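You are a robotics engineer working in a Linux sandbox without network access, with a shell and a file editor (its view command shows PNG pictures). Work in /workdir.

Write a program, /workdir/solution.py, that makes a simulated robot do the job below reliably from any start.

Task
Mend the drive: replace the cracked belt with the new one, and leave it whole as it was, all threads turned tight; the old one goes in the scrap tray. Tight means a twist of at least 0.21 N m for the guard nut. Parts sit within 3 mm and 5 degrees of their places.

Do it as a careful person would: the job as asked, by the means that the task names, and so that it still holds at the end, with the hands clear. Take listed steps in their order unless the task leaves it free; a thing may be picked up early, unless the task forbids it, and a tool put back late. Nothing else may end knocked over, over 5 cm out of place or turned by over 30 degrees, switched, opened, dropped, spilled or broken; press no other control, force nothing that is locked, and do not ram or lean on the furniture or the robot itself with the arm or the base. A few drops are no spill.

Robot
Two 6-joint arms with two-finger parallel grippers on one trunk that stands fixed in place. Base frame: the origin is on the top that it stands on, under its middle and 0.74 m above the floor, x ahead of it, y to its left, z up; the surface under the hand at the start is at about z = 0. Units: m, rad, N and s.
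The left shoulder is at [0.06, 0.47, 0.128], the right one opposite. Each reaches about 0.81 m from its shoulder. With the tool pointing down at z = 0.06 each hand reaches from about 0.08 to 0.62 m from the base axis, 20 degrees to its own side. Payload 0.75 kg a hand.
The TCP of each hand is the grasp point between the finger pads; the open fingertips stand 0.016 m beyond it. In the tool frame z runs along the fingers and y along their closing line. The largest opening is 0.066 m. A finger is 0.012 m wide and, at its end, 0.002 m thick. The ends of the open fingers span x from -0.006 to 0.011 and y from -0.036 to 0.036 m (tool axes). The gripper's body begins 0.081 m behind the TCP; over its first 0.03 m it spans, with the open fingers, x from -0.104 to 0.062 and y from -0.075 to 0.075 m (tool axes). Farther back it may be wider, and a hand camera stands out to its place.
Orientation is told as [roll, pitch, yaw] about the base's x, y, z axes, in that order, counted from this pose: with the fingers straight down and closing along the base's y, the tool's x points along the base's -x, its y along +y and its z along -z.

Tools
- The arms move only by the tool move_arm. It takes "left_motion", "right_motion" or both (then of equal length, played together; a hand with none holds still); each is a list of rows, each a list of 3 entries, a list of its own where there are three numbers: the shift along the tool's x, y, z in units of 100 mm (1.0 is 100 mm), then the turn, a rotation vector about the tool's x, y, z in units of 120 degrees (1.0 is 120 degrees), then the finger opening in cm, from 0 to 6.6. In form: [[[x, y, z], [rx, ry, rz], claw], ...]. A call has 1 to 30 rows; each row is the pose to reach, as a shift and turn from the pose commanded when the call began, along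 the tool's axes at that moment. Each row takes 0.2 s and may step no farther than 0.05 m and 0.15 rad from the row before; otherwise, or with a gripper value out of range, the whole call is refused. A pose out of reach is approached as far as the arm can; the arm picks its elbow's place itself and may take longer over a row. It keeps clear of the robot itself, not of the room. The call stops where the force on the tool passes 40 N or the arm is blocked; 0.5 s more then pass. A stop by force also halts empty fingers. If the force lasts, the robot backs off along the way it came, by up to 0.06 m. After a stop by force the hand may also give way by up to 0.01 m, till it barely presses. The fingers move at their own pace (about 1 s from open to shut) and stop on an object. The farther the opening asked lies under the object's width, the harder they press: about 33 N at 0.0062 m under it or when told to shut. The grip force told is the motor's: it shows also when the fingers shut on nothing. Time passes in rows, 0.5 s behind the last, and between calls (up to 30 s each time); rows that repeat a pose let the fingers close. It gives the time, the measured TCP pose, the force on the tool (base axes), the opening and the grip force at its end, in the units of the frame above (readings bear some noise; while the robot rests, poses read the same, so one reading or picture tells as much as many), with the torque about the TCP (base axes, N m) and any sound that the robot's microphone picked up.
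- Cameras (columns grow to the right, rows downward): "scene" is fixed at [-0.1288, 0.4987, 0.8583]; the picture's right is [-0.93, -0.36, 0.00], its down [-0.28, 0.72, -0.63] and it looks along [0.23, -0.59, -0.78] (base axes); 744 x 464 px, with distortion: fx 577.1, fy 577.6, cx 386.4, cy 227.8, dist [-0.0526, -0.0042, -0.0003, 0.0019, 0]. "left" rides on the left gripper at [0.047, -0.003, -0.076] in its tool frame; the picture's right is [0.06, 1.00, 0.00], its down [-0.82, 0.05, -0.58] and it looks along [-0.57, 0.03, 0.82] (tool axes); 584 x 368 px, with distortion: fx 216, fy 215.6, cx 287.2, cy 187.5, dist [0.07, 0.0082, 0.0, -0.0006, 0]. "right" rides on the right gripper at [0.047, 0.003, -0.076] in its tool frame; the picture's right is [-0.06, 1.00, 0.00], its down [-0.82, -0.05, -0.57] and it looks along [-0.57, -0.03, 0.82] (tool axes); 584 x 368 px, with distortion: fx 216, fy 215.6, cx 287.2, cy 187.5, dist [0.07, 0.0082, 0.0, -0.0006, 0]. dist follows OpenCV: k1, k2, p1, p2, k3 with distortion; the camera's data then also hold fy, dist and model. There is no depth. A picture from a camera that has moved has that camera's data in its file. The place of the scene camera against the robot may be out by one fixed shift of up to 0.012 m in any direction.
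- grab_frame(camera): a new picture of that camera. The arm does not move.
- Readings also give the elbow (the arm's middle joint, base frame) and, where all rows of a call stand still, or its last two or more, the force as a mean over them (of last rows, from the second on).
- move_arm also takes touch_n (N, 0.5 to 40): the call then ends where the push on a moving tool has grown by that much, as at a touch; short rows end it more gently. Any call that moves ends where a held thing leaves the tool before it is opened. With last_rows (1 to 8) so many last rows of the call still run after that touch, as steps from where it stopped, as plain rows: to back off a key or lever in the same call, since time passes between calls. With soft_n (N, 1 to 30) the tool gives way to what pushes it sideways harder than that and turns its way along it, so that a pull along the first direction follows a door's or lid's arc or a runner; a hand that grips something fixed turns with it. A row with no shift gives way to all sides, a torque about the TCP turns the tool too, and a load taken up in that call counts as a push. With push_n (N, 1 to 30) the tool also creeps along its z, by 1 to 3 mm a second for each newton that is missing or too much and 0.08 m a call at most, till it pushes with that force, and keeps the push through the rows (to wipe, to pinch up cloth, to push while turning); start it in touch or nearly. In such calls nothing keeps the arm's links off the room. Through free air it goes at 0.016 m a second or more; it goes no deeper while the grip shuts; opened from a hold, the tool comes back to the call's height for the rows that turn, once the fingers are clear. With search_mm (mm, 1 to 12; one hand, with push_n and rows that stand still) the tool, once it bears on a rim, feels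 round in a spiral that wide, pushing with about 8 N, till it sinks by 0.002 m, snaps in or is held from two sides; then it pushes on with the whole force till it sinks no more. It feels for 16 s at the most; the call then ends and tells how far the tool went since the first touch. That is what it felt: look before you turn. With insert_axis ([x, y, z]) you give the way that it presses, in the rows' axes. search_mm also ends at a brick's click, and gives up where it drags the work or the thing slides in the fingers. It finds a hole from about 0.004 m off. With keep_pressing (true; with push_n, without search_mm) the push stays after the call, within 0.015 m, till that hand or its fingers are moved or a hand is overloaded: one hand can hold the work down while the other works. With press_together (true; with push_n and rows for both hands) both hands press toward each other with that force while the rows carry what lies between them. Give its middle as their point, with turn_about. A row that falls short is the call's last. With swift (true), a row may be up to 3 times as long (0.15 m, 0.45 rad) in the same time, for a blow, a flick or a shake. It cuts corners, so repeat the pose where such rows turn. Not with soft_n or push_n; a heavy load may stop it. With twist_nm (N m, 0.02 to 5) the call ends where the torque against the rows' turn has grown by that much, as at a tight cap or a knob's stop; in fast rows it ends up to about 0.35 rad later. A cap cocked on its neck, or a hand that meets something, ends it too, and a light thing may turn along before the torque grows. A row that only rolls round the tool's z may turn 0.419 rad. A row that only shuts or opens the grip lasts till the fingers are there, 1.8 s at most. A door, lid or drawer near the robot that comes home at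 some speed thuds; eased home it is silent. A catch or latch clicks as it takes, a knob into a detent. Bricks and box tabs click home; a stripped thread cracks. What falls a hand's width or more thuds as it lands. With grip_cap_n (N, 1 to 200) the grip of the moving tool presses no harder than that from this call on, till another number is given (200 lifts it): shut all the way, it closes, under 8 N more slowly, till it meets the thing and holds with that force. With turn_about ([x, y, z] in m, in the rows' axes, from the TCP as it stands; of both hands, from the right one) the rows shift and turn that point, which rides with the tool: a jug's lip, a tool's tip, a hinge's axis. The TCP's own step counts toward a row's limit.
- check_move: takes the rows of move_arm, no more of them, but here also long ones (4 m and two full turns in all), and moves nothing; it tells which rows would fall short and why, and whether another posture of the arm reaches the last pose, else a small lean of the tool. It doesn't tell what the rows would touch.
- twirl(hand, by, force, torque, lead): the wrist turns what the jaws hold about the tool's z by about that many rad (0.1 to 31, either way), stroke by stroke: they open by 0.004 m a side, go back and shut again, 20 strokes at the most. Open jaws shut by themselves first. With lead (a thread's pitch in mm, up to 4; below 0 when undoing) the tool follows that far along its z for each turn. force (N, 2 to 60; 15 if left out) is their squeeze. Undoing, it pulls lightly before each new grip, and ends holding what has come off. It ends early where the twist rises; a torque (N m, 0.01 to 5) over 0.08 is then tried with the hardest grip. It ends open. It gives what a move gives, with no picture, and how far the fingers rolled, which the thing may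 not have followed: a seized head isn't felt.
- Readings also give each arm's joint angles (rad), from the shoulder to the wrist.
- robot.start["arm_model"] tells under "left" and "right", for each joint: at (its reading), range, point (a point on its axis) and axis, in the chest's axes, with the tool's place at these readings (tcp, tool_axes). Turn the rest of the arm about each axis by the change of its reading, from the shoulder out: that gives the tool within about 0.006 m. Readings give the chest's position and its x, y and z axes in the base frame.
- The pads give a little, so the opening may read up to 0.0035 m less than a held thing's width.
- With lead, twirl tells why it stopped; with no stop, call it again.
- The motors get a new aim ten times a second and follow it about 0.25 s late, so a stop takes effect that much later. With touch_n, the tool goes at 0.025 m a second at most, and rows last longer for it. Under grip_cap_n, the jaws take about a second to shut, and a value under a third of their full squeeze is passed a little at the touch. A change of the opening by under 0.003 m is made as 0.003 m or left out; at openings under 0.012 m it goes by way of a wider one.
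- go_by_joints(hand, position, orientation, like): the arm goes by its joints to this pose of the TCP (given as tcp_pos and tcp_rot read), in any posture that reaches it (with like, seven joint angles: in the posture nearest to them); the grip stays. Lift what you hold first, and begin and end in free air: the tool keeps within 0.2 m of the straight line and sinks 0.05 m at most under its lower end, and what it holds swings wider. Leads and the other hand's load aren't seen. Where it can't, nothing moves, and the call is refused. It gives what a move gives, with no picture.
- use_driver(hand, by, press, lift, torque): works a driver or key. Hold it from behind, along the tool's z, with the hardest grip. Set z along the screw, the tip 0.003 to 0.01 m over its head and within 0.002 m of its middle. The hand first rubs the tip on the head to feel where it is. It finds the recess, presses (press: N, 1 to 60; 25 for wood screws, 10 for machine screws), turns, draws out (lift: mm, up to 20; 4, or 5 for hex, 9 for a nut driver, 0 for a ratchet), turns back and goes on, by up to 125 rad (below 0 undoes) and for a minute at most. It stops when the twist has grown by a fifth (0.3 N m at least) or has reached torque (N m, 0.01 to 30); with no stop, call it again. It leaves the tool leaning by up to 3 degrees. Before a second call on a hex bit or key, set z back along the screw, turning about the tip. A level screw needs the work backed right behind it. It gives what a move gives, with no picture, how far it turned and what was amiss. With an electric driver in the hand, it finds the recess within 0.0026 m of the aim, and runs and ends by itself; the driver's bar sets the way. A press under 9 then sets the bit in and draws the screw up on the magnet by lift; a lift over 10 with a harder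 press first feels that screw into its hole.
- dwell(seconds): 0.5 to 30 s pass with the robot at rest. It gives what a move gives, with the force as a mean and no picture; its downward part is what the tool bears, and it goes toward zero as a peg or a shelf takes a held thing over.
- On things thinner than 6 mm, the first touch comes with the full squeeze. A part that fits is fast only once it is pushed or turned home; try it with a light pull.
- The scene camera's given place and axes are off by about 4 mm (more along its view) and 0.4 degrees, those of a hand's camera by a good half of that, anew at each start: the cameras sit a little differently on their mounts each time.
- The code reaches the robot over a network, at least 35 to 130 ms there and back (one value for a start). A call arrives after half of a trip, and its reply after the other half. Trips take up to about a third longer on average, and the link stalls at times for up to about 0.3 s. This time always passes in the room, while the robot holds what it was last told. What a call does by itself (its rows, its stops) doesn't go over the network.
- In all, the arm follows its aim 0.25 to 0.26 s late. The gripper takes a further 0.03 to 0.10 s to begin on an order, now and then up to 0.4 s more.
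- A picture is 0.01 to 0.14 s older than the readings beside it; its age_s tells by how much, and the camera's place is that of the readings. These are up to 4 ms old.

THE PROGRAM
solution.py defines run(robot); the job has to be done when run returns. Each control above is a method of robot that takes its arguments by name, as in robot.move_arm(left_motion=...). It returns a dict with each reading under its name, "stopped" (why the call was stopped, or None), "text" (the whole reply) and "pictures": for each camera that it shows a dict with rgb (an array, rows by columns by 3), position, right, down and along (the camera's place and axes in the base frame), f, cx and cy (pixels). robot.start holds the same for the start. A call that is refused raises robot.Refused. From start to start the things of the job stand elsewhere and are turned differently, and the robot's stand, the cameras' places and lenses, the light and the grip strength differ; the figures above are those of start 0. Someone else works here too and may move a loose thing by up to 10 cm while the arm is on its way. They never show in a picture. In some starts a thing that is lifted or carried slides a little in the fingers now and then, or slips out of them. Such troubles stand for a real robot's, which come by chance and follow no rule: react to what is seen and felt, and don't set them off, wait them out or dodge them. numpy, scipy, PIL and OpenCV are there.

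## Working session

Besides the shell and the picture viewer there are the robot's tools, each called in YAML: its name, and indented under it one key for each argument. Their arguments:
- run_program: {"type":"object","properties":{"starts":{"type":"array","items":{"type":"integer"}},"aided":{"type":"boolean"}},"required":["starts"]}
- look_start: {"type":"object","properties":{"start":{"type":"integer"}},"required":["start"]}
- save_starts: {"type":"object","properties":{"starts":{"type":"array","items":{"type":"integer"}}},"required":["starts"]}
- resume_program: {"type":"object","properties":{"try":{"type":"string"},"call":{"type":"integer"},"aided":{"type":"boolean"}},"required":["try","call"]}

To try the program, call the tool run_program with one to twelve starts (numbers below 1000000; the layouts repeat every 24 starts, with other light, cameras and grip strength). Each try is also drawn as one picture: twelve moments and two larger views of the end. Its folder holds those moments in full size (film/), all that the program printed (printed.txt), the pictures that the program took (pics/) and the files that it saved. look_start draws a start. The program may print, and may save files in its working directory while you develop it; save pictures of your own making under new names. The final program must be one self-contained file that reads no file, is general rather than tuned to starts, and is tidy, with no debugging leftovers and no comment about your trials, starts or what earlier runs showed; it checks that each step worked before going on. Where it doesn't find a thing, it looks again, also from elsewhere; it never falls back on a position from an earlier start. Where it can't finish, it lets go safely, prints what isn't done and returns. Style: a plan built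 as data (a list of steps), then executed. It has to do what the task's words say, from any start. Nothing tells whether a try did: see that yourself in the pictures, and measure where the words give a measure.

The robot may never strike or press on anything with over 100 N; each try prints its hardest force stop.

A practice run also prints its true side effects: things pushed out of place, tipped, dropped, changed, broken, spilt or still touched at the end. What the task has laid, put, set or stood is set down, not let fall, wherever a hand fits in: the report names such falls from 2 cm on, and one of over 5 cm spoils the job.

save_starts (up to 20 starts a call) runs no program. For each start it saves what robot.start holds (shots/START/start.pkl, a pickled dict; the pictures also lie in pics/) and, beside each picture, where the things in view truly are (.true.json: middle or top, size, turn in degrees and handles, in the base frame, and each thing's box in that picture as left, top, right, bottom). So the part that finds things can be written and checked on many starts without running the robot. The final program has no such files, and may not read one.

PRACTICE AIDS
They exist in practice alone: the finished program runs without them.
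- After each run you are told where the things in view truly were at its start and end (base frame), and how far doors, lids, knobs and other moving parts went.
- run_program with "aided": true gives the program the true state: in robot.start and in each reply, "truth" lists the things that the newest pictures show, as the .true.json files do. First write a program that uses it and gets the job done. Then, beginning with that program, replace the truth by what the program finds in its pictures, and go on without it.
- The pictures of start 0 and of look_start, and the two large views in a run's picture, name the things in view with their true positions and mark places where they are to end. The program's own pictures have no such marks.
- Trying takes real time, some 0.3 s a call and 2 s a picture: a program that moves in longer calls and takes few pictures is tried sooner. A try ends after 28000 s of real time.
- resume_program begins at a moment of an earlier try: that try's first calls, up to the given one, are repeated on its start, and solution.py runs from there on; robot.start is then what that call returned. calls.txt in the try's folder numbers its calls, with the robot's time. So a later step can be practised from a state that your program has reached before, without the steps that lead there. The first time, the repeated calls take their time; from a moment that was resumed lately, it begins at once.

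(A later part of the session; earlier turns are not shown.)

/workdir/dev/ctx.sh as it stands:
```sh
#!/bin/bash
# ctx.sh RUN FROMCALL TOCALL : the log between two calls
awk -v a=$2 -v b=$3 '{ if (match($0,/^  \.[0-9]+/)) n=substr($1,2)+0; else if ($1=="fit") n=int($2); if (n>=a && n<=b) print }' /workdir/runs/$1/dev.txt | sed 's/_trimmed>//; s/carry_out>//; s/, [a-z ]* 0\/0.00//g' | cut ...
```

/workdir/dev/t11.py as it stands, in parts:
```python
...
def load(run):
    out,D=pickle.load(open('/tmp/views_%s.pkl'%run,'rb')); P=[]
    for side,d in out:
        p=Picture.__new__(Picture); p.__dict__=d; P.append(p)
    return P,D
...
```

```bash
cd /workdir && dev/ctx.sh 021_start2 205 275 200
```

```text
    fit 205.1 l cracked belt 323/1.00 
    look True arm [0. 0. 0. 0. 0. 0.] cracked belt err[ 3.6 -0.8  2.2] -0.1 tilt 1/0.9
    fit 206.1 l scrap tray 340/0.98 
    look True arm [-1.7  0.5  0.5 -0.1  0.1 -0.2] scrap tray err[ 2.3  1.2 -0.5] -0.3 tilt 0/0.0
  .207 452s scrap>set_down l rows 9 [ 86.2 252.5  27.9] F [-0.4, 0.1, 2.8] Tz -0.01 gap 2.1 
  .208 453s set_down>sink l rows 3 [ 86.7 253.1  24.3] F [-1.2, -1.3, 1.7] Tz -0.03 gap 2.1 
  .209 454s set_down>sink l rows 3 [ 87.3 251.7  22.8] F [-1.7, 7.0, 16.7] Tz 0.03 gap 2.1 
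  .210 455s let_go>relax l rows 2 [ 87.2 251.2  22.8] F [-0.2, 3.6, 11.8] Tz 0.0 gap 2.1 
  .211 457s open_and_rise>set_claw l rows 1 [ 87.6 250.4  22.7] F [-0.4, -0.3, 6.1] Tz 0.01 gap 20.1 
  .212 459s let_go>open_and_rise l rows 7 [ 88.7 251.1  56.1] F [-0.2, -1.3, -3.9] Tz 0.01 gap 20.1 
    fit 213.1 l cracked belt 401/0.97, drive 8/0.06 
    look True arm [-0.1 -0.4 -1.4  0.3 -0.1  0.1] cracked belt err[ 2.5 -1.3 -0.5] -0.7 tilt 0/0.0
   cpu 7.0
== 08 fit the new belt (call 213, 459 s)
  .214 464s reach_for>travel l rows 9 [251.9 224.5  48.8] F [-2.9, 2.6, 1.9] Tz -0.01 gap 20.1 
    fit 215.1 l new belt 412/1.00, drive 60/0.85 
    look True arm [-0.3  0.6 -1.   0.1  0.  -0.1] new belt err[ 3.3  0.5 -0.5] -0.7 tilt 0/0.0
  .216 466s take>reach_for l rows 3 [250.8 225.9  35.8] F [1.1, -0.4, 1.2] Tz -0.02 gap 20.1 
  .217 468s take>reach_for l rows 6 [252.4 225.5  15.3] F [0.8, 0.7, 7.1] Tz -0.05 gap 20.1 
    trim True [-0.3  1.2 -1.2  0.2  0.2  0.3] -> [-0.3  1.2 -1.2  0.2  0.2  0.3]
    fit 218.1 l new belt 442/0.89, drive 65/0.90 
    look True arm [-0.3  1.3 -0.1 -0.4 -0.2  0.1] new belt err[ 3.5  0.5 -0.5] -0.7 tilt 0/0.0
  .219 469s trim l rows 2 [252.3 225.5  15.4] F [-0.8, 4.0, 4.1] Tz 0.09 gap 20.1 
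  .220 470s trim l rows 2 [252.7 225.4  15.4] F [-3.1, 10.4, 9.2] Tz 0.16 gap 19.6 
  .221 472s trim l rows 2 [252.  221.2  15.6] F [-2.8, 3.2, 0.7] Tz 0.01 gap 20.1 
  .222 472s trim l rows 2 [252.5 221.   15.4] F [-0.8, 0.2, 1.2] Tz -0.02 gap 20.1 
    trim True [-0.8  2.5 -1.3 -0.2  0.   0.3] -> [-0.8 -2.1 -1.2  0.2  0.2 -0.4]
    fit 223.1 l new belt 417/0.93, drive 67/0.96 
    look True arm [ 0.5 -0.2 -0.  -0.   0.  -0.1] new belt err[ 3.5  0.5 -0.5] -0.7 tilt 0/0.0
  .224 474s close_on>set_claw l rows 1 [254.  220.5  15.4] F [0.8, -2.6, 4.2] Tz -0.09 gap 2.1 
  .225 477s take>lift l rows 8 [254.9 221.1  35.5] F [-0.5, 0.1, -4.3] Tz 0.06 gap 2.1 
  .226 478s take>lift l rows 3 [255.2 222.   51.1] F [0.1, -0.6, -3.3] Tz 0.06 gap 2.1 
    fit 227.1 l new belt 296/1.00, drive 6/0.95 
    look True arm [-0.   0.1 -0.2  0.1 -0.  -0. ] new belt err[ 4.2 -0.7  0.6] -0.9 tilt 1/0.9
== 08t taken (call 227)
  .228 483s fit_belt>travel l rows 13 [162.  -74.6 103.7] F [-1.2, 7.5, -0.9] Tz 0.03 gap 2.1 
    fit 229.1 l new belt 302/0.96, drive 3/0.74 
    look True arm [-0.6 -0.   0.2  0.   0.1  0.1] new belt err[0.5 0.7 0.1] -0.4 tilt 1/1.0 off[ 0.2 -0.3 34.6 -0.2 -0.9 -0.1]
  .230 485s fit_belt l rows 5 [160.5 -63.   88.3] F [1.8, -7.3, -0.8] Tz -0.02 gap 2.1 
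  .231 486s trim l rows 2 [160.4 -63.3  93. ] F [0.4, -6.6, -2.2] Tz 0.03 gap 2.1 
    trim True [-0.3  0.8 -7.4  0.9 -0.2  0.1] -> [-0.4  0.5 -2.6  0.3 -0.1  0.2]
    fit 232.1 l new belt 289/0.95, drive 5/0.88 
    look True arm [ 0.1 -0.   0.3 -0.  -0.1 -0. ] new belt err[ 1.2 -0.4 -0.5] -0.1 tilt 7/6.5 off[ 9.2  0.  28.  -0.2  6.5  0.2]
    trim True [-0.2  0.4 -2.3  0.5 -0.2  0.2] -> [-0.2  0.4 -2.3  0.5 -0.2  0.2]
    fit 233.1 l new belt 288/0.92, drive 5/0.92 
    look True arm [-0.  -0.   0.2 -0.  -0.  -0. ] new belt err[ 1.2 -0.3 -0.2] -0.1 tilt 7/6.6 off[ 9.2  0.1 28.2 -0.1  6.6  0.2]
  .234 488s fit_belt>sink l rows 3 [161.3 -62.8  90. ] F [2.1, -5.7, -0.6] Tz -0.03 gap 2.1 
  .235 489s fit_belt>sink l rows 3 [161.5 -61.6  86.7] F [-0.5, 2.3, -0.6] Tz 0.04 gap 2.1 
  .236 491s fit_belt>sink l rows 3 [162.1 -62.9  86.9] F [0.1, 1.0, 0.9] Tz 0.01 gap 2.1 
  .237 492s fit_belt>sink l rows 3 [161.9 -63.3  81.7] F [-0.7, -0.5, 1.2] Tz 0.0 gap 2.1 
  .238 494s fit_belt l rows 8 [161.4 -71.9  84.7] F [-1.9, 15.5, 1.2] Tz 0.18 gap 2.1 
  .239 497s fit_belt l rows 10 [162.  -74.   81.3] F [-3.9, 21.9, 7.3] Tz 0.26 gap 2.3 
  .240 498s fit_belt>sink l rows 3 [162.2 -74.3  81.3] F [-2.8, 20.7, 9.6] Tz 0.22 gap 2.3 
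  .241 500s fit_belt>sink l rows 3 [162.3 -74.3  80.8] F [-0.7, 14.6, 16.8] Tz 0.22 gap 2.3 
  .242 502s fit_belt l rows 10 [162.8 -74.2  80.3] F [-3.1, 17.0, 11.6] Tz 0.25 gap 2.3 
  .243 506s fit_belt l rows 18 [162.9 -74.6  79.5] F [-3.6, 24.7, 6.6] Tz 0.29 gap 2.3 
    fit 244.1 l new belt 320/0.92, drive 6/0.86 
    look True arm [-0.2 -0.   0.2 -0.   0.   0. ] new belt err[ 1.   1.3 -0.4] -0.7 tilt 5/4.6 off[ 1.1 -2.7 13.   0.5  4.6  2.6]
  .245 508s fit_belt>relax l rows 2 [163.  -74.5  81.3] F [-2.5, 11.4, -0.8] Tz 0.23 gap 2.3 
  .246 510s fit_belt l rows 5 [162.1 -73.9  90.3] F [0.6, -0.1, -4.3] Tz 0.05 gap 2.1 
    fit 247.1 l new belt 301/0.87, drive 5/0.84 
    look True arm [-0.  -0.   0.2  0.  -0.   0. ] new belt err[0.7 0.8 0.2] 0.2 tilt 5/4.4 off[ 1.6 -1.4 23.7  0.4  4.4  1.5]
  .248 511s fit_belt l rows 3 [161.6 -67.6  96.5] F [1.5, -7.7, 0.6] Tz 0.01 gap 2.1 
  .249 512s trim l rows 2 [161.6 -65.6  95.8] F [1.7, -3.6, -2.0] Tz -0.01 gap 2.1 
  .250 513s trim l rows 2 [161.6 -65.5  96. ] F [1.2, -4.0, -2.0] Tz 0.0 gap 2.1 
  .251 514s trim l rows 2 [161.2 -63.6  95.7] F [0.1, -0.5, -1.8] Tz -0.01 gap 2.1 
    trim True [ 0.8 -1.9  1.  -0.7 -0.  -0.2] -> [ 0.3  2.   0.1  0.  -0.3  0.2]
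    fit 252.1 l new belt 285/0.98, drive 4/0.86 
    look True arm [-0.  -0.   0.1 -0.   0.   0. ] new belt err[ 0.5  0.8 -0.1] 0.3 tilt 7/7.0 off[10.3 -0.4 30.4 -1.   6.9 -0.3]
  .253 516s trim l rows 2 [160.  -65.2  98.3] F [-0.1, 2.6, -2.7] Tz 0.03 gap 2.1 
  .254 517s trim l rows 2 [159.8 -66.1 100.7] F [-0.2, 2.6, -1.8] Tz -0.02 gap 2.1 
  .255 518s trim l rows 2 [161.7 -66.  101.1] F [-0.7, 0.3, -0.3] Tz -0.03 gap 2.1 
  .256 519s trim l rows 2 [161.5 -66.6 100.4] F [-1.0, 1.0, -1.0] Tz 0.04 gap 2.1 
  .257 520s trim l rows 2 [161.4 -65.7  98.6] F [0.8, -2.1, 1.2] Tz -0.01 gap 2.1 
    trim True [ 0.2  1.8 -0.4  0.1 -1.1 -0.2] -> [ 0.5 -0.3  2.7 -0.6 -0.  -0.1]
    fit 258.1 l new belt 281/1.00, drive 4/0.90 
    look True arm [-0.1 -0.   0.1 -0.   0.   0. ] new belt err[ 0.7  0.8 -0.1] -0.4 tilt 8/7.6 off[ 8.1 -0.4 33.4  0.1  7.6 -0.1]
  .259 522s fit_belt>sink l rows 3 [161.5 -64.3  98.8] F [-1.5, 6.8, -1.4] Tz -0.01 gap 2.1 
  .260 523s fit_belt>sink l rows 3 [160.4 -65.1  95.2] F [0.4, -0.7, 2.0] Tz -0.02 gap 2.1 
  .261 524s fit_belt>sink l rows 3 [160.4 -64.8  91. ] F [-0.4, -1.3, 1.8] Tz 0.02 gap 2.1 
  .262 525s fit_belt>sink l rows 3 [160.3 -64.6  87.2] F [0.3, 0.9, 0.8] Tz -0.04 gap 2.1 
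  .263 527s fit_belt>sink l rows 3 [160.5 -65.4  84.1] F [0.2, -0.8, 1.9] Tz -0.04 gap 2.1 
  .264 528s fit_belt>sink l rows 3 [160.3 -64.3  81.6] F [0.7, 0.7, 1.7] Tz -0.01 gap 2.1 
  .265 530s fit_belt l rows 8 [161.4 -72.9  84.9] F [-1.6, 13.1, 0.1] Tz 0.13 gap 2.1 
  .266 533s fit_belt l rows 10 [161.9 -74.9  81.4] F [-3.3, 22.2, 6.9] Tz 0.1 gap 2.1 
  .267 534s fit_belt>sink l rows 3 [162.  -75.2  81.3] F [-2.4, 20.8, 8.5] Tz 0.13 gap 2.1 
  .268 535s fit_belt>sink l rows 3 [161.9 -75.1  80.9] F [-3.2, 17.0, 15.1] Tz 0.13 gap 2.3 
  .269 538s fit_belt l rows 11 [162.  -75.2  80.2] F [-2.6, 19.7, 9.1] Tz 0.17 gap 2.3 
  .270 543s fit_belt l rows 19 [162.  -75.1  78.6] F [-3.7, 21.5, 2.7] Tz 0.13 gap 2.1 
  .271 544s fit_belt>sink l rows 3 [161.5 -74.7  71.3] F [-1.0, 6.1, 6.9] Tz 0.09 gap 2.1 
  .272 545s fit_belt>sink l rows 3 [161.6 -75.2  70.2] F [-1.9, 5.2, 10.2] Tz 0.13 gap 2.3 
  .273 546s fit_belt>sink l rows 3 [161.5 -75.6  68.1] F [-0.8, 6.4, 12.2] Tz 0.12 gap 2.3 
  .274 548s fit_belt>sink l rows 3 [161.6 -75.7  68.1] F [-1.8, 8.0, 17.2] Tz 0.08 gap 2.3 
    fit 275.1 l new belt 296/0.78, drive 6/0.95 
    look True arm [-0.  -0.   0.1 -0.1 -0.  -0. ] new belt err[ 1.6 -1.6 -2.5] -2.4 tilt 1/3.5 off[-1.5 -1.7 -2.  -2.7  2.3 -1. ]
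```

```bash
cd /workdir && for s in 1 2 3 4 5 6 7 9 11 12 13 15; do echo "--- start $s"; awk '/^== 08 /{on=1} /^== 09 /{on=0} on' runs/021_start$s/dev.txt | awk '/^== 08t/{print} /TROUBLE/{print} /fit_belt>travel/{print} /^    look/{last=$0} /fit_belt>relax|let_go>relax/{print prev; print last} /^  \./{prev=$0}' | cut -c1-190 | sed 's/look True arm \[[^]]*\]//'; done
```

```text
--- start 1
== 08t taken (call 234)
  .235 521s fit_belt>travel r rows 17 [ 86.2 -78.4 321.5] F [-0.7, -6.5, -4.5] Tz 0.02 gap 2.0 
  .236 525s fit_belt>travel r rows 16 [156.2  61.8 101.7] F [-0.5, -1.1, 0.5] Tz 0.01 gap 2.0 
  .254 550s carry_out>fit_belt r rows 18 [151.7  66.4  79.6] F [-4.1, -26.6, 5.7] Tz 0.2 gap 2.3 
     new belt err[10.3  0.6 -0.4] 0.1 tilt 4/4.3 off[ 2.2 -2.4 13.1  0.7  4.2  2.5]
  .276 580s carry_out>fit_belt r rows 19 [153.6  67.4  80.1] F [-3.2, -24.1, 5.0] Tz 0.16 gap 2.3 
     new belt err[11.   1.7 -0.1] 0.7 tilt 4/3.7 off[ 1.1 -0.9 13.3 -0.8  3.6  1.1]
  .300 612s carry_out>fit_belt r rows 19 [154.   68.1  80.6] F [-1.9, -20.9, 2.6] Tz 0.08 gap 2.0 
     new belt err[10.3  1.1 -0. ] 0.5 tilt 3/2.7 off[ 1.9 -0.5 12.4  0.3  2.7  0.8]
  .320 636s fit_belt>sink r rows 3 [154.4  68.9  69.5] F [0.8, -9.0, 15.8] Tz 0.13 gap 2.0 
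     new belt err[10.4  1.6 -0.2] 0.3 tilt 1/0.3 off[ 1.8 -0.5  0.3 -0.1 -0.3  0.7]
--- start 2
== 08t taken (call 227)
  .228 483s fit_belt>travel l rows 13 [162.  -74.6 103.7] F [-1.2, 7.5, -0.9] Tz 0.03 gap 2.1 
  .243 506s carry_out>fit_belt l rows 18 [162.9 -74.6  79.5] F [-3.6, 24.7, 6.6] Tz 0.29 gap 2.3 
     new belt err[ 1.   1.3 -0.4] -0.7 tilt 5/4.6 off[ 1.1 -2.7 13.   0.5  4.6  2.6]
  .274 548s fit_belt>sink l rows 3 [161.6 -75.7  68.1] F [-1.8, 8.0, 17.2] Tz 0.08 gap 2.3 
     new belt err[ 1.6 -1.6 -2.5] -2.4 tilt 1/3.5 off[-1.5 -1.7 -2.  -2.7  2.3 -1. ]
  .294 577s carry_out>fit_belt l rows 19 [162.6 -75.7  79.1] F [-3.0, 19.5, 5.4] Tz 0.14 gap 2.3 
     new belt err[1.  1.4 0.4] -0.3 tilt 5/4.6 off[ 1.2 -1.6 12.8  0.9  4.5  2. ]
  .313 606s carry_out>fit_belt l rows 19 [164.4 -77.4  79.7] F [-5.0, 24.3, 4.7] Tz 0.33 gap 2.5 
     new belt err[0.9 1.7 0.6] -0.8 tilt 5/5.0 off[ 1.5 -3.5 13.   1.3  4.8  3.5]
  .339 642s carry_out>fit_belt l rows 20 [163.5 -78.4  81. ] F [-5.4, 24.2, 9.9] Tz 0.24 gap 2.3 
     new belt err[0.6 1.6 0.7] -0.7 tilt 3/3.6 off[ 1.5 -2.3 14.1  0.6  3.5  2.5]
!! TROUBLE fit the new belt the new belt does not go over the pulleys
  .343 647s fit_belt>travel l rows 3 [163.8 -80.8 108.5] F [-1.2, 11.1, -2.1] Tz -0.02 gap 2.1 
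  .362 676s carry_out>fit_belt l rows 20 [163.8 -79.7  80.5] F [-2.9, 25.2, 10.1] Tz 0.23 gap 2.3 
     new belt err[1.2 1.8 0.5] -0.3 tilt 4/4.1 off[ 1.6 -3.  13.9 -0.2  4.1  3. ]
  .378 700s carry_out>fit_belt l rows 20 [163.4 -80.6  80.2] F [-3.3, 19.7, 10.0] Tz 0.27 gap 2.5 
     new belt err[1.  2.  0.5] -0.3 tilt 4/4.4 off[ 1.8 -2.6 14.   0.7  4.4  3. ]
!! TROUBLE fit the new belt the way of the left arm is out of its reach
!! TROUBLE fit the new belt the left arm has no way there
!! TROUBLE fit the new belt the left arm has no way there
--- start 3
== 08t taken (call 220)
  .221 490s fit_belt>travel r rows 23 [136.7  80.1 112.2] F [0.5, 0.9, 2.0] Tz -0.03 gap 2.1 
  .236 508s fit_belt>sink r rows 3 [134.9  79.2  79. ] F [0.5, -4.6, 14.0] Tz 0.09 gap 2.2 
     new belt err[-3.8 -0.6 -1.7] -1.9 tilt 1/2.9 off[-1.4 -1.3 -1.2 -2.1  2.  -0.8]
!! TROUBLE fit the new belt the new belt does not lie in the fingers as it should
  .273 553s fit_belt>travel r rows 4 [139.8  71.2 104. ] F [0.2, 16.7, -11.4] Tz -0.4 gap 2.7 
!! TROUBLE fit the new belt the new belt does not lie in the fingers as it should
  .275 557s fit_belt>travel r rows 2 [139.2  71.7 110.7] F [1.2, 21.4, -9.3] Tz -0.33 gap 2.9 
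!! TROUBLE fit the new belt the new belt does not lie in the fingers as it should
  .277 561s fit_belt>travel r rows 2 [139.3  71.4 113. ] F [1.2, 27.6, -9.9] Tz -0.32 gap 2.9 
!! TROUBLE fit the new belt the new belt does not lie in the fingers as it should
--- start 4
== 08t taken (call 217)
  .218 470s fit_belt>travel r rows 15 [ 152.  -107.9  118. ] F [1.6, 3.8, 0.4] Tz 0.01 gap 2.0 
  .234 490s fit_belt>sink r rows 3 [ 153.3 -106.6   77.8] F [-1.8, -3.9, 22.7] Tz 0.03 gap 2.3 
     new belt err[1.4 2.9 0.8] 2.6 tilt 1/0.6 off[-1.2  0.   1.3 -0.6  0.1  0.1]
--- start 5
!! TROUBLE fit the new belt the new belt is not where it was
== 08t taken (call 228)
  .229 503s fit_belt>travel r rows 16 [142.4  82.3 105.2] F [-0.1, 2.6, 3.2] Tz 0.02 gap 2.0 
  .249 527s fit_belt>sink r rows 3 [140.3  82.8  71.6] F [-0.6, -8.6, 16.4] Tz 0.03 gap 2.3 
     new belt err[0.4 3.5 0.6] -0.8 tilt 2/1.4 off[ 0.2 -0.6  1.2 -1.4 -0.3  0.4]
!! TROUBLE fit the new belt the new belt does not sit in its place
  .265 556s fit_belt>travel l rows 2 [ 98.  106.  116.3] F [0.3, -5.9, 1.0] Tz 0.0 gap 2.0 
  .278 572s fit_belt>sink l rows 3 [ 98.4 110.   77.1] F [-0.9, -0.6, 14.2] Tz 0.03 gap 2.3 
     new belt err[0.8 5.8 1.1] -0.4 tilt 0/0.1 off[-2.1 -0.2  1.6 -0.1  0.1 -0.2]
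--- start 6
== 08t taken (call 215)
  .216 477s fit_belt>travel r rows 12 [101.9 -81.  117.2] F [-0.3, 1.0, 3.1] Tz -0.01 gap 2.1 
  .230 501s carry_out>fit_belt r rows 23 [ 99.5 -80.6  86.3] F [-2.4, -1.1, 18.8] Tz -0.21 gap 2.4 
     new belt err[-5.7 -1.8  1. ] 1.6 tilt 8/8.1 off[11.4  0.2  9.4 -2.5  7.7 -1.8]
  .246 520s fit_belt>sink r rows 3 [ 99.9 -96.2  78.9] F [-3.6, -13.2, 18.5] Tz -0.03 gap 2.1 
     new belt err[-6.1 -2.   1.3] 2.0 tilt 1/0.6 off[-0.8  0.3  1.8 -0.5  0.3 -0.6]
--- start 7
!! TROUBLE fit the new belt the new belt is not where it was
!! TROUBLE fit the new belt the new belt is not where it was
!! TROUBLE fit the new belt the new belt is not where it was
!! TROUBLE fit the new belt the new belt is not where it was
--- start 9
== 08t taken (call 218)
  .219 489s fit_belt>travel r rows 26 [140.8  79.7 110.2] F [-0.1, -0.7, 1.4] Tz -0.04 gap 2.1 
  .235 513s carry_out>fit_belt r rows 18 [140.4  77.3  87.6] F [-3.0, -19.3, 3.0] Tz 0.16 gap 2.2 
     new belt err[ 5.4 -2.  -0.1] 0.1 tilt 4/3.5 off[ 1.3 -1.5 13.4  0.7  3.5  1.5]
  .254 539s carry_out>fit_belt r rows 18 [140.   78.3  86.6] F [-2.8, -22.7, 2.8] Tz 0.18 gap 2.2 
     new belt err[ 5.2 -2.2  0.3] 0.1 tilt 5/4.2 off[ 1.4 -1.7 12.7  0.4  4.1  1.5]
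  .271 560s fit_belt>sink r rows 3 [140.9  80.1  78.4] F [0.0, -12.2, 15.7] Tz 0.06 gap 2.2 
     new belt err[ 4.8 -0.7 -0.1] 0.1 tilt 3/3.3 off[ 0.9 -0.3  3.4 -1.3 -3.   0.5]
  .290 582s fit_belt>sink r rows 3 [140.9  79.5  77.5] F [-0.1, -14.2, 13.4] Tz 0.05 gap 2.3 
     new belt err[ 4.6 -1.   0.4] -0.0 tilt 3/2.6 off[ 1.  -0.5  2.9 -1.4 -2.2  0.4]
  .309 610s fit_belt>sink r rows 3 [141.6  79.   83.9] F [-1.6, -8.5, 11.4] Tz 0.11 gap 2.3 
     new belt err[ 5.3 -1.5  2.7] 0.1 tilt 2/2.2 off[ 1.   0.2 10.2 -1.3  1.7  0.5]
!! TROUBLE fit the new belt the new belt does not go over the pulleys
  .313 616s fit_belt>travel r rows 2 [139.6  79.  120. ] F [-1.0, -7.8, -2.5] Tz 0.01 gap 2.1 
  .330 642s fit_belt>sink r rows 3 [141.2  80.1  74.1] F [-1.6, -12.1, 16.3] Tz 0.05 gap 2.1 
     new belt err[ 4.6 -1.2 -0.3] 0.2 tilt 1/0.9 off[ 1.  -0.5  0.2 -0.8 -0.3  0.6]
--- start 11
== 08t taken (call 229)
  .230 505s fit_belt>travel r rows 19 [145.   79.7 108.4] F [0.7, 1.2, 1.9] Tz 0.01 gap 2.0 
  .250 535s fit_belt>sink r rows 3 [141.3  79.8  84.1] F [-2.4, -15.9, 20.0] Tz 0.14 gap 2.3 
     new belt err[ 3.6 -1.   0.4] 0.2 tilt 5/4.3 off[ 0.8 -1.2 12.9 -0.6  4.2  1.2]
  .268 557s fit_belt>sink r rows 3 [142.1  81.1  73.4] F [-0.3, -8.8, 14.0] Tz 0.1 gap 2.0 
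     new belt err[ 3.2 -0.1  0.2] -0.4 tilt 1/0.6 off[ 0.5 -0.7  0.7 -0.6 -0.2  0.6]
--- start 12
== 08t taken (call 229)
  .230 468s fit_belt>travel r rows 15 [174.3 -90.7 264.4] F [2.0, 6.6, 3.1] Tz 0.0 gap 2.1 
  .231 472s fit_belt>travel r rows 15 [ 102.1 -148.2  115.1] F [1.2, 1.6, 1.2] Tz 0.01 gap 2.1 
  .246 490s fit_belt>sink r rows 3 [ 101.  -147.9   81.8] F [-2.0, -3.1, 21.3] Tz -0.02 gap 2.1 
     new belt err[-1.5 -4.6  1.7] 0.5 tilt 2/0.8 off[-0.5  0.2  2.2 -0.6  0.6  0.2]
--- start 13
== 08t taken (call 215)
  .216 472s fit_belt>travel r rows 12 [ 203.  -103.8  119.6] F [0.9, 0.8, 2.0] Tz 0.03 gap 2.0 
  .233 493s fit_belt>sink r rows 3 [ 201.5 -100.3   76.1] F [-0.5, 1.3, 16.8] Tz 0.01 gap 2.0 
     new belt err[ 2.1 -4.8  2.2] -0.8 tilt 2/0.5 off[-2.  -0.9  2.7 -0.4  0.2  0. ]
--- start 15
== 08t taken (call 218)
  .219 489s fit_belt>travel r rows 22 [ 75.6   7.9 289.9] F [-1.5, -9.3, -7.2] Tz 0.04 gap 2.2 
  .220 494s fit_belt>travel r rows 21 [141.6  84.8 106.7] F [-0.2, -0.6, 1.0] Tz 0.02 gap 2.2 
  .238 515s fit_belt>sink r rows 3 [138.5  86.4  73.3] F [-2.0, -12.0, 14.0] Tz 0.0 gap 2.2 
     new belt err[-0.1  0.3  0.3] -0.8 tilt 1/1.2 off[-0.1 -0.6  0.8 -1.  -0.7  0.6]
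```

```bash
cd /workdir && cat dev/again.py; python3 - <<'E'
import pickle
f=open('runs/021_start2/log.pkl','rb'); n=0
while True:
    try: e=pickle.load(f)
    except EOFError: break
    if e[0]=='start': continue
    n+=1
    if n==244:
        for t in e[2]['truth']: print(t)
        break
E
```

```text
"""Replay a run's log through the present sources: again.py RUN [STEP [STOP]]"""
import sys, glob, pickle, os
src = ''.join(open(f).read() for f in sorted(glob.glob('/workdir/src/[a-z]_*.py'))) + open('/workdir/dev/hooks.py').read()
exec(compile(src, 'src', 'exec'))
def entries(run):
    f = open('/workdir/runs/%s/log.pkl' % run, 'rb'); out = []
    while True:
        try: out.append(pickle.load(f))
        except EOFError: return out
class Diverged(Exception): pass
class Fake:
    class Refused(Exception): pass
    def __init__(s, run, call=None):
        s.log = entries(run); s.first = s.log[0][1]; s.k = 0 if call is None else call - s.first; s.start = unpack(s.log[s.k][2])
    def next(s, n):
        s.k += 1
        if s.k >= len(s.log) or s.log[s.k][0] != n: raise Diverged('%s at %d' % (n, s.k + s.first))
        return unpack(s.log[s.k][2])
    def move_arm(s, **kw): return s.next('move_arm')
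    def grab_frame(s, **kw): return s.next('grab_frame')
    def dwell(s, **kw): return s.next('dwell')
def state(run, step):
    n, job = load_state('/workdir/runs/%s/state%s.pkl' % (run, step), None)
    log = DEV['log'] = Log(Fake(run, n), n, keep=False)
    for a in job.arms: a.robot = log
    return job
if __name__ == '__main__':
    os.makedirs('/tmp/again', exist_ok=True); os.chdir('/tmp/again')
    for f in glob.glob('*.jpg'): os.remove(f)
    DEV['overlay'] = 'all'
    job = state(sys.argv[1], sys.argv[2]); step = int(sys.argv[2][:2])
    try: carry_out(job, PLAN[step:int(sys.argv[3]) if len(sys.argv) > 3 else step + 1])
    except Diverged as e: print('diverged', e)
{'name': 'large toothed pulley', 'centre': [0.18, -0.152, 0.063], 'size': [0.064, 0.064, 0.021], 'yaw': 90.0, 'tilt': 2, 'foot_top_z': [0.051, 0.075]}
{'name': 'small toothed pulley', 'centre': [0.18, -0.041, 0.063], 'size': [0.044, 0.044, 0.021], 'yaw': 97.0, 'tilt': 0, 'foot_top_z': [0.052, 0.073]}
{'name': 'new belt', 'centre': [0.183, -0.102, 0.077], 'size': [0.162, 0.06, 0.015], 'yaw': 93.0, 'tilt': 5, 'foot_top_z': [0.062, 0.091]}
{'name': 'belt guard', 'centre': [0.312, -0.125, 0.02], 'size': [0.256, 0.082, 0.04], 'yaw': 89.0, 'tilt': 0, 'foot_top_z': [0.0, 0.04]}
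{'name': 'large pulley flange', 'centre': [0.062, -0.269, 0.009], 'size': [0.064, 0.064, 0.018], 'yaw': 106.0, 'tilt': 0, 'foot_top_z': [0.0, 0.018]}
{'name': 'guard nut', 'centre': [0.276, -0.325, 0.009], 'size': [0.03, 0.03, 0.018], 'yaw': -172.0, 'tilt': 0, 'foot_top_z': [0.0, 0.018]}
{'name': 'small pulley flange', 'centre': [0.071, -0.101, 0.009], 'size': [0.044, 0.044, 0.018], 'yaw': 88.0, 'tilt': 0, 'foot_top_z': [0.0, 0.018]}
{'name': 'guard nut', 'centre': [0.036, -0.184, 0.009], 'size': [0.03, 0.03, 0.018], 'yaw': -91.0, 'tilt': 0, 'foot_top_z': [0.0, 0.018]}
{'name': 'cracked belt', 'centre': [0.112, 0.218, 0.016], 'size': [0.162, 0.06, 0.015], 'yaw': 89.0, 'tilt': 0, 'foot_top_z': [0.008, 0.023]}
{'name': 'scrap tray', 'top': [0.113, 0.216, 0.008], 'size': [0.196, 0.106], 'yaw': -91.0}
{'name': 'scrap tray', 'centre': [0.113, 0.216, 0.023], 'size': [0.24, 0.15, 0.045], 'yaw': 89.0, 'tilt': 0, 'foot_top_z': [0.0, 0.045]}
{'name': 'leaflet', 'centre': [-0.188, -0.065, 0.133], 'size': [0.42, 0.193, 0.265], 'yaw': 96.0, 'tilt': 0, 'foot_top_z': [0.0, 0.265]}
```

```bash
cd /workdir && dev/ctx.sh 021_start3 220 278 200; ls runs/021_start3 | head -50; ls runs/021_start3/pics | wc -l
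```

```text
    fit 220.1 r new belt 313/0.94, drive 96/1.00 
    look True arm [ 0.1 -0.1 -0.3 -0.3 -0.  -0.1] new belt err[-3.5 -2.7 -0.5] -0.2 tilt 0/2.8
== 08t taken (call 220)
  .221 490s fit_belt>travel r rows 23 [136.7  80.1 112.2] F [0.5, 0.9, 2.0] Tz -0.03 gap 2.1 
    fit 222.1 r new belt 318/0.98, drive 6/0.99 
    look True arm [ 0.2  0.   0.4 -0.  -0.   0.1] new belt err[-4.2 -3.2  0.1] -0.1 tilt 2/1.4 off[-0.6  2.7 32.6  1.4  0.2 -0.1]
  .223 492s fit_belt r rows 5 [137.1  69.  103.6] F [0.8, 8.8, -0.5] Tz 0.04 gap 2.1 
  .224 493s trim r rows 2 [137.6  67.8 106.2] F [2.0, 8.9, 0.0] Tz 0.01 gap 2.1 
  .225 494s trim r rows 2 [136.2  68.2 106.4] F [1.4, 5.0, -1.1] Tz 0.02 gap 2.1 
    trim True [ 1.4  0.1 -3.5 -0.6  0.3 -0.1] -> [ 0.4 -0.6 -0.7 -0.1  0.  -0.1]
    fit 226.1 r new belt 319/0.86, drive 5/1.00 
    look True arm [-0.   0.   0.2  0.   0.   0. ] new belt err[-3.3 -2.6  0.3] -0.1 tilt 7/6.9 off[ 8.9  0.4 29.8 -0.1  6.9 -0.1]
    trim True [ 0.4 -0.3 -0.6 -0.1  0.1 -0.1] -> [ 0.4 -0.3 -0.6 -0.1  0.1 -0.1]
    fit 227.1 r new belt 319/0.82, drive 5/1.00 
    look True arm [-0.   0.   0.1  0.   0.   0. ] new belt err[-3.4 -2.6  0.4] -0.1 tilt 7/6.9 off[ 8.9  0.4 29.9  0.   6.9 -0.1]
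  .228 496s fit_belt>sink r rows 3 [134.8  67.8 103.2] F [0.9, 4.6, 0.7] Tz -0.05 gap 2.1 
  .229 497s fit_belt>sink r rows 3 [135.   68.2 100.8] F [1.3, 3.5, 1.8] Tz 0.01 gap 2.1 
  .230 498s fit_belt>sink r rows 3 [133.9  68.4  96.5] F [0.1, 0.9, 1.8] Tz 0.07 gap 2.1 
  .231 500s fit_belt>sink r rows 3 [133.9  68.3  93.8] F [0.4, 2.2, 3.1] Tz 0.07 gap 2.1 
  .232 502s fit_belt r rows 8 [135.3  76.3  92.7] F [-1.4, -10.4, 0.2] Tz 0.06 gap 2.1 
  .233 504s fit_belt r rows 10 [134.9  78.8  85. ] F [-2.4, -13.4, 2.6] Tz 0.08 gap 2.1 
  .234 506s fit_belt>sink r rows 3 [134.8  79.2  81.3] F [-0.1, -12.2, 1.3] Tz 0.09 gap 2.1 
  .235 507s fit_belt>sink r rows 3 [134.8  79.3  79.6] F [0.7, -4.4, 8.8] Tz 0.1 gap 2.1 
  .236 508s fit_belt>sink r rows 3 [134.9  79.2  79. ] F [0.5, -4.6, 14.0] Tz 0.09 gap 2.2 
    fit 237.1 r new belt 297/0.71, drive 6/1.00 
    look True arm [0.2 0.  0.4 0.  0.  0. ] new belt err[-3.8 -0.6 -1.7] -1.9 tilt 1/2.9 off[-1.4 -1.3 -1.2 -2.1  2.  -0.8]
  .238 509s fit_belt>relax r rows 2 [134.9  79.2  79. ] F [1.9, 2.7, 10.8] Tz 0.12 gap 2.2 
  .239 512s fit_belt r rows 9 [133.6  77.   91. ] F [1.9, 5.3, -8.8] Tz -0.09 gap 2.2 
    fit 240.1 r new belt 336/0.77, drive 6/1.00 
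    look True arm [-0.1  0.   0.1  0.   0.   0. ] new belt err[-3.7 -2.4  0.2] 0.3 tilt 3/1.7 off[ 2.8 -1.  10.7 -0.2 -1.7 -0.7]
  .241 513s fit_belt r rows 3 [134.6  74.2  96.2] F [4.9, 34.9, -11.4] Tz -0.16 gap 2.4 
  .242 514s trim r rows 2 [134.5  74.2  96.3] F [0.3, 1.6, -3.8] Tz -0.13 gap 2.3 !! stopped in row 2 (right hand): the force on the tool passed its limit at 40 N (the readings are from after the stop
  .243 515s trim r rows 2 [134.3  74.2  96.4] F [1.1, 19.3, -3.8] Tz -0.2 gap 2.2 
  .244 516s trim r rows 2 [131.6  73.4  98.3] F [0.8, 37.4, -7.0] Tz -0.35 gap 2.6 
  .245 517s trim r rows 2 [131.   73.8 102.8] F [-0.6, 3.2, -3.3] Tz -0.25 gap 2.7 !! stopped in row 2 (right hand): the force on the tool passed its limit at 40 N (the readings are from after the sto
  .246 518s trim r rows 2 [131.8  73.8 102.9] F [0.4, 15.4, -4.0] Tz -0.29 gap 2.5 
  .247 519s trim r rows 2 [131.9  73.7 102.9] F [-0.8, 31.3, -4.6] Tz -0.4 gap 2.5 
  .248 520s trim r rows 2 [131.9  73.8 102.9] F [0.4, 1.9, -3.1] Tz -0.25 gap 2.6 !! stopped in row 2 (right hand): the force on the tool passed its limit at 40 N (the readings are from after the stop
  .249 521s trim r rows 2 [132.6  73.6 102.9] F [-0.1, 18.0, -4.5] Tz -0.39 gap 2.4 
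  .250 522s trim r rows 2 [132.6  73.5 103. ] F [-0.8, 30.8, -6.3] Tz -0.38 gap 2.4 
  .251 523s trim r rows 2 [132.6  73.7 103.2] F [-0.1, 1.6, -3.3] Tz -0.25 gap 2.4 !! stopped in row 2 (right hand): the force on the tool passed its limit at 40 N (the readings are from after the sto
    trim False [ -1.5   5.8 -11.4  -0.1   0.1  -0.3] -> [-3.6  5.4 -4.6  1.1  1.1 -0.6]
    fit 252.1 r new belt 368/0.81, drive 3/1.00 
    look True arm [ 0.1  0.   0.1  0.  -0.  -0. ] new belt err[-4.2 -2.3  0.6] -0.4 tilt 4/4.6 off[ 2.1 -2.3 21.2  1.1 -4.5 -2.4]
  .253 524s trim r rows 2 [134.4  71.4  97.6] F [1.6, 33.8, -4.7] Tz -0.33 gap 2.7 
  .254 525s trim r rows 2 [134.2  70.4 105. ] F [0.1, 1.1, -4.0] Tz -0.31 gap 2.7 !! stopped in row 2 (right hand): the force on the tool passed its limit at 40 N (the readings are from after the stop
  .255 526s trim r rows 2 [137.8  70.2 101.3] F [2.9, 18.8, 0.1] Tz -0.31 gap 2.4 
  .256 527s trim r rows 2 [135.3  68.9 100.2] F [1.4, 36.4, -6.3] Tz -0.54 gap 2.7 
  .257 528s trim r rows 2 [136.   69.  102.6] F [-0.1, 5.7, -2.8] Tz -0.32 gap 2.7 !! stopped in row 2 (right hand): the force on the tool passed its limit at 40 N (the readings are from after the sto
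  .258 529s trim r rows 2 [136.4  69.  102.6] F [1.4, 18.7, -2.9] Tz -0.34 gap 2.7 
  .259 530s trim r rows 2 [137.1  68.9 101.8] F [-0.4, 30.2, -4.9] Tz -0.42 gap 2.7 
  .260 531s trim r rows 2 [137.4  69.2 103.9] F [0.3, 4.6, -3.3] Tz -0.27 gap 2.7 !! stopped in row 2 (right hand): the force on the tool passed its limit at 40 N (the readings are from after the stop
  .261 532s trim r rows 2 [137.9  69.2 103.9] F [-1.0, 17.2, -5.2] Tz -0.33 gap 2.6 
  .262 533s trim r rows 2 [137.9  69.  103.5] F [1.0, 32.3, -4.3] Tz -0.41 gap 2.6 
    trim False [ -3.9   9.3  -2.9 -11.5  -1.   -2.5] -> [-2.   5.  -3.8  0.8  0.8 -0.9]
    fit 263.1 r new belt 345/0.92, drive 3/1.00 
    look True arm [-0.2  0.   0.  -0.   0.1  0. ] new belt err[-4.1 -2.8  0.7] 0.5 tilt 4/3.8 off[ 2.5 -1.5 21.2 -1.  -3.7 -1.5]
  .264 535s fit_belt>sink r rows 7 [140.1  66.3 102.5] F [-0.5, 4.6, -4.1] Tz -0.38 gap 2.7 !! stopped in row 5 (right hand): the force on the tool passed its limit at 40 N (the readings are from afte
  .265 537s fit_belt r rows 8 [144.6  67.5  91.2] F [0.1, -7.0, 9.5] Tz -0.15 gap 2.4 
  .266 539s fit_belt r rows 9 [142.6  69.7  87. ] F [-3.4, -28.1, 13.0] Tz -0.41 gap 2.5 
  .267 541s fit_belt>sink r rows 3 [142.2  70.   86.5] F [-3.1, -24.3, 14.4] Tz -0.37 gap 2.6 
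  .268 543s fit_belt r rows 9 [142.3  69.9  86.2] F [-4.3, -22.4, 10.4] Tz -0.35 gap 2.5 
  .269 544s fit_belt>sink r rows 3 [142.2  70.1  85.4] F [-2.8, -25.5, 19.0] Tz -0.31 gap 2.5 
  .270 548s fit_belt r rows 15 [142.   70.   84.8] F [-4.0, -20.4, 10.3] Tz -0.39 gap 2.4 
  .271 549s fit_belt>sink r rows 3 [142.   70.3  84.2] F [-2.5, -22.0, 18.3] Tz -0.28 gap 2.5 
    fit 272.1 r new belt 397/0.70, drive 4/1.00 BAD
    look False arm [0. 0. 0. 0. 0. 0.] new belt err[-3.4 -1.6  0.3] -0.7 tilt 5/0.6 off[-0.2  0.3  3.8 -0.6  0.1 -0.7]
    fit 272.2 r new belt 395/0.70, drive 4/1.00 BAD
    look False arm [0. 0. 0. 0. 0. 0.] new belt err[-3.4 -1.6  0.3] -0.7 tilt 5/0.6 off[-0.2  0.3  3.8 -0.6  0.1 -0.7]
    fit 272.3 r new belt 395/0.70, drive 4/0.98 BAD
    look False arm [0. 0. 0. 0. 0. 0.] new belt err[-3.4 -1.6  0.3] -0.7 tilt 5/0.6 off[-0.2  0.3  3.8 -0.6  0.1 -0.7]
!! TROUBLE fit the new belt the new belt does not lie in the fingers as it should
== 08 fit the new belt (call 272, 549 s)
  .273 553s fit_belt>travel r rows 4 [139.8  71.2 104. ] F [0.2, 16.7, -11.4] Tz -0.4 gap 2.7 
    fit 274.1 r new belt 358/0.62, drive 4/1.00 BAD
    look False arm [0. 0. 0. 0. 0. 0.] new belt err[-4.6 -2.6  5.7] -0.0 tilt 11/1.8 off[ 0.  -0.9 22.2 -0.3 -1.8  0. ]
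    fit 274.2 r new belt 312/0.58, drive 4/1.00 BAD
    look False arm [0. 0. 0. 0. 0. 0.] new belt err[-4.6 -2.6  5.7] -0.0 tilt 11/1.8 off[ 0.  -0.9 22.2 -0.3 -1.8  0. ]
    fit 274.3 r new belt 313/0.58, drive 4/1.00 BAD
    look False arm [0. 0. 0. 0. 0. 0.] new belt err[-4.6 -2.6  5.7] -0.0 tilt 11/1.8 off[ 0.  -0.9 22.2 -0.3 -1.8  0. ]
!! TROUBLE fit the new belt the new belt does not lie in the fingers as it should
== 08 fit the new belt (call 274, 553 s)
  .275 557s fit_belt>travel r rows 2 [139.2  71.7 110.7] F [1.2, 21.4, -9.3] Tz -0.33 gap 2.9 
    fit 276.1 r new belt 314/0.52, drive 3/1.00 BAD
    look False arm [0. 0. 0. 0. 0. 0.] new belt err[-4.1 -2.9  7.6] 1.0 tilt 13/1.2 off[-0.8 -1.4 29.1 -0.1 -1.2  0. ]
    fit 276.2 r new belt 339/0.63, drive 3/1.00 BAD
    look False arm [0. 0. 0. 0. 0. 0.] new belt err[-4.1 -2.9  7.6] 1.0 tilt 13/1.2 off[-0.8 -1.4 29.1 -0.1 -1.2  0. ]
    fit 276.3 r new belt 339/0.63, drive 3/1.00 BAD
    look False arm [0. 0. 0. 0. 0. 0.] new belt err[-4.1 -2.9  7.6] 1.0 tilt 13/1.2 off[-0.8 -1.4 29.1 -0.1 -1.2  0. ]
!! TROUBLE fit the new belt the new belt does not lie in the fingers as it should
== 08 fit the new belt (call 276, 557 s)
  .277 561s fit_belt>travel r rows 2 [139.3  71.4 113. ] F [1.2, 27.6, -9.9] Tz -0.32 gap 2.9 
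    fit 278.1 r new belt 324/0.42, drive 3/0.98 BAD
    look False arm [0. 0. 0. 0. 0. 0.] new belt err[-4.2 -3.   8.1] 1.2 tilt 13/0.6 off[-0.7 -1.4 31.7  0.1 -0.6  0.2]
    fit 278.2 r new belt 317/0.39, drive 3/0.98 BAD
    look False arm [0. 0. 0. 0. 0. 0.] new belt err[-4.2 -3.   8.1] 1.2 tilt 13/0.6 off[-0.7 -1.4 31.7  0.1 -0.6  0.2]
    fit 278.3 r new belt 331/0.40, drive 3/0.98 BAD
    look False arm [0. 0. 0. 0. 0. 0.] new belt err[-4.2 -3.   8.1] 1.2 tilt 13/0.6 off[-0.7 -1.4 31.7  0.1 -0.6  0.2]
!! TROUBLE fit the new belt the new belt does not lie in the fingers as it should
== end (call 278, 561 s)
calls.txt
dev.txt
film
film.png
fit0013_2.jpg
fit0013_3.jpg
fit0141_1.jpg
fit0272_1.jpg
fit0272_2.jpg
fit0272_3.jpg
fit0274_1.jpg
fit0274_2.jpg
fit0274_3.jpg
fit0276_1.jpg
fit0276_2.jpg
fit0276_3.jpg
fit0278_1.jpg
fit0278_2.jpg
fit0278_3.jpg
log.pkl
pics
printed.txt
solution.py
state00.pkl
state01.pkl
state01t.pkl
state02.pkl
state02t.pkl
state03.pkl
state03t.pkl
state04.pkl
state05.pkl
state05t.pkl
state06.pkl
state06t.pkl
state07.pkl
state07t.pkl
state08.pkl
state08t.pkl
132
```

```bash
cd /workdir && for s in 1 2 3 4 5 6 7 9 11 12 13 15; do echo "--- start $s"; grep -n "TROUBLE" runs/021_start$s/dev.txt | cut -c1-150 | awk '{$1="";print}' | uniq -c; grep "!! " runs/021_start$s/dev.txt | grep -v "TROUBLE\|snap\|twist\|torque\|40 N" | cut -c1-330; done
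```

```text
--- start 1
      1  TROUBLE take off the guard the guard has left the fingers
      1  TROUBLE press on the large flange the large flange is not where it was
      4  TROUBLE screw the first nut tight the first nut is not where it was
  .134 341s set_down>travel l rows 12 [  8.4 212.7 117.8] F [-0.1, 0.2, 1.7] Tz 0.02 gap 0.0 !! heard: thud | stopped in row 10 (left hand): the held thing left the tool; the commanded pose is now the measured one
  .165 393s take>lift l rows 8 [123.5 157.2 117.3] F [-0.6, -0.5, -3.5] Tz -0.04 gap 22.6 !! heard: pop
  .186 434s take>lift l rows 8 [123.6  47.5 115.2] F [0.0, -1.2, -3.0] Tz -0.05 gap 22.9 !! heard: pop
--- start 2
      1  TROUBLE fit the new belt the new belt does not go over the pulleys
      1  TROUBLE fit the new belt the way of the left arm is out of its reach
      2  TROUBLE fit the new belt the left arm has no way there
  .153 363s take>lift r rows 8 [ 175.1 -149.3  118.3] F [-0.7, -0.3, -3.2] Tz -0.02 gap 22.4 !! heard: pop
  .171 393s take>lift r rows 8 [176.  -38.7 116.8] F [0.1, -1.0, -3.0] Tz 0.03 gap 23.0 !! heard: pop
--- start 3
      4  TROUBLE fit the new belt the new belt does not lie in the fingers as it should
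  .148 360s take>lift l rows 8 [118.4 144.2 118.8] F [-0.5, -0.6, -2.5] Tz 0.06 gap 22.6 !! heard: pop
  .173 406s take>lift l rows 8 [116.5  34.6 117.3] F [-0.2, 0.2, -2.3] Tz 0.02 gap 22.9 !! heard: pop
--- start 4
  .147 351s take>lift r rows 8 [ 175.2 -153.9  118.4] F [-0.1, -0.3, -3.2] Tz 0.01 gap 22.6 !! heard: pop
  .167 381s take>lift r rows 8 [178.2 -42.7 116.2] F [-1.1, 0.3, -3.9] Tz 0.01 gap 22.6 !! heard: pop
--- start 5
      1  TROUBLE fit the new belt the new belt is not where it was
      1  TROUBLE fit the new belt the new belt does not sit in its place
  .152 364s take>lift l rows 8 [122.  154.  117.7] F [1.0, -1.4, -3.9] Tz -0.01 gap 22.4 !! heard: pop
  .175 401s take>lift l rows 8 [121.6  45.  115.8] F [0.0, -1.4, -3.6] Tz -0.04 gap 22.8 !! heard: pop
--- start 6
      1  TROUBLE put on the guard the guard is not where it was
      1  TROUBLE put on the guard the guard does not sit in its place
  .149 357s take>lift r rows 8 [ 123.9 -145.1  118.6] F [0.3, -0.3, -3.9] Tz 0.0 gap 22.4 !! heard: pop
  .174 395s take>lift r rows 8 [123.8 -31.4 119.1] F [-0.5, -0.8, -3.6] Tz 0.01 gap 22.7 !! heard: pop
--- start 7
      4  TROUBLE fit the new belt the new belt is not where it was
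  .151 349s take>lift r rows 8 [ 134.8 -150.8  116.7] F [-0.9, 0.2, -3.1] Tz 0.0 gap 22.5 !! heard: pop
  .169 378s take>lift r rows 8 [134.1 -39.8 113.8] F [-0.7, 0.1, -3.7] Tz 0.03 gap 22.5 !! heard: pop
--- start 9
      1  TROUBLE fit the new belt the new belt does not go over the pulleys
      1  TROUBLE put on the guard the guard has left the fingers
      2  TROUBLE put on the guard the guard is not where it was
  .150 365s take>lift l rows 8 [118.4 157.1 119.1] F [0.5, -1.3, -4.1] Tz 0.02 gap 22.5 !! heard: pop
  .173 405s take>lift l rows 8 [120.1  47.6 116.9] F [0.3, -1.0, -3.2] Tz 0.0 gap 22.9 !! heard: pop
  .406 758s take>lift l rows 8 [ -3.8 217.6  63.3] F [0.5, 0.9, -1.0] Tz 0.01 gap 0.0 !! stopped in row 8 (left hand): the held thing left the tool; the commanded pose is now the measured one
--- start 11
      2  TROUBLE screw the second nut tight the second nut is not where it was
  .150 375s take>lift l rows 8 [127.1 157.1 116.3] F [0.6, -0.1, -3.6] Tz -0.02 gap 22.6 !! heard: pop
  .175 412s close_on>set_claw l rows 1 [126.4  44.   96.4] F [0.1, 0.0, -0.1] Tz 0.02 gap 22.6 !! heard: pop
--- start 12
      1  TROUBLE put on the guard the guard does not sit in its place
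  .149 337s take>lift r rows 8 [ 125.2 -196.2  117.6] F [0.5, 1.7, -3.4] Tz -0.04 gap 22.5 !! heard: pop
  .175 375s take>lift r rows 8 [125.  -85.6 118. ] F [0.0, 2.8, -2.9] Tz 0.03 gap 22.5 !! heard: pop
--- start 13
  .152 358s take>lift r rows 8 [ 176.5 -152.2  116.9] F [-0.2, 0.5, -3.9] Tz 0.06 gap 22.4 !! heard: pop
  .172 390s take>lift r rows 8 [177.  -40.  117.9] F [0.3, 0.3, -2.7] Tz -0.02 gap 23.0 !! heard: pop
--- start 15
      1  TROUBLE press on the small flange the small flange is not where it was
      4  TROUBLE screw the second nut tight the second nut is not where it was
  .146 356s take>lift l rows 8 [129.5 153.4 115.2] F [-0.4, 1.1, -4.1] Tz -0.01 gap 22.4 !! heard: pop
  .171 400s take>lift l rows 8 [127.9  43.8 113.8] F [-0.1, 0.6, -3.4] Tz 0.0 gap 23.0 !! heard: pop
```

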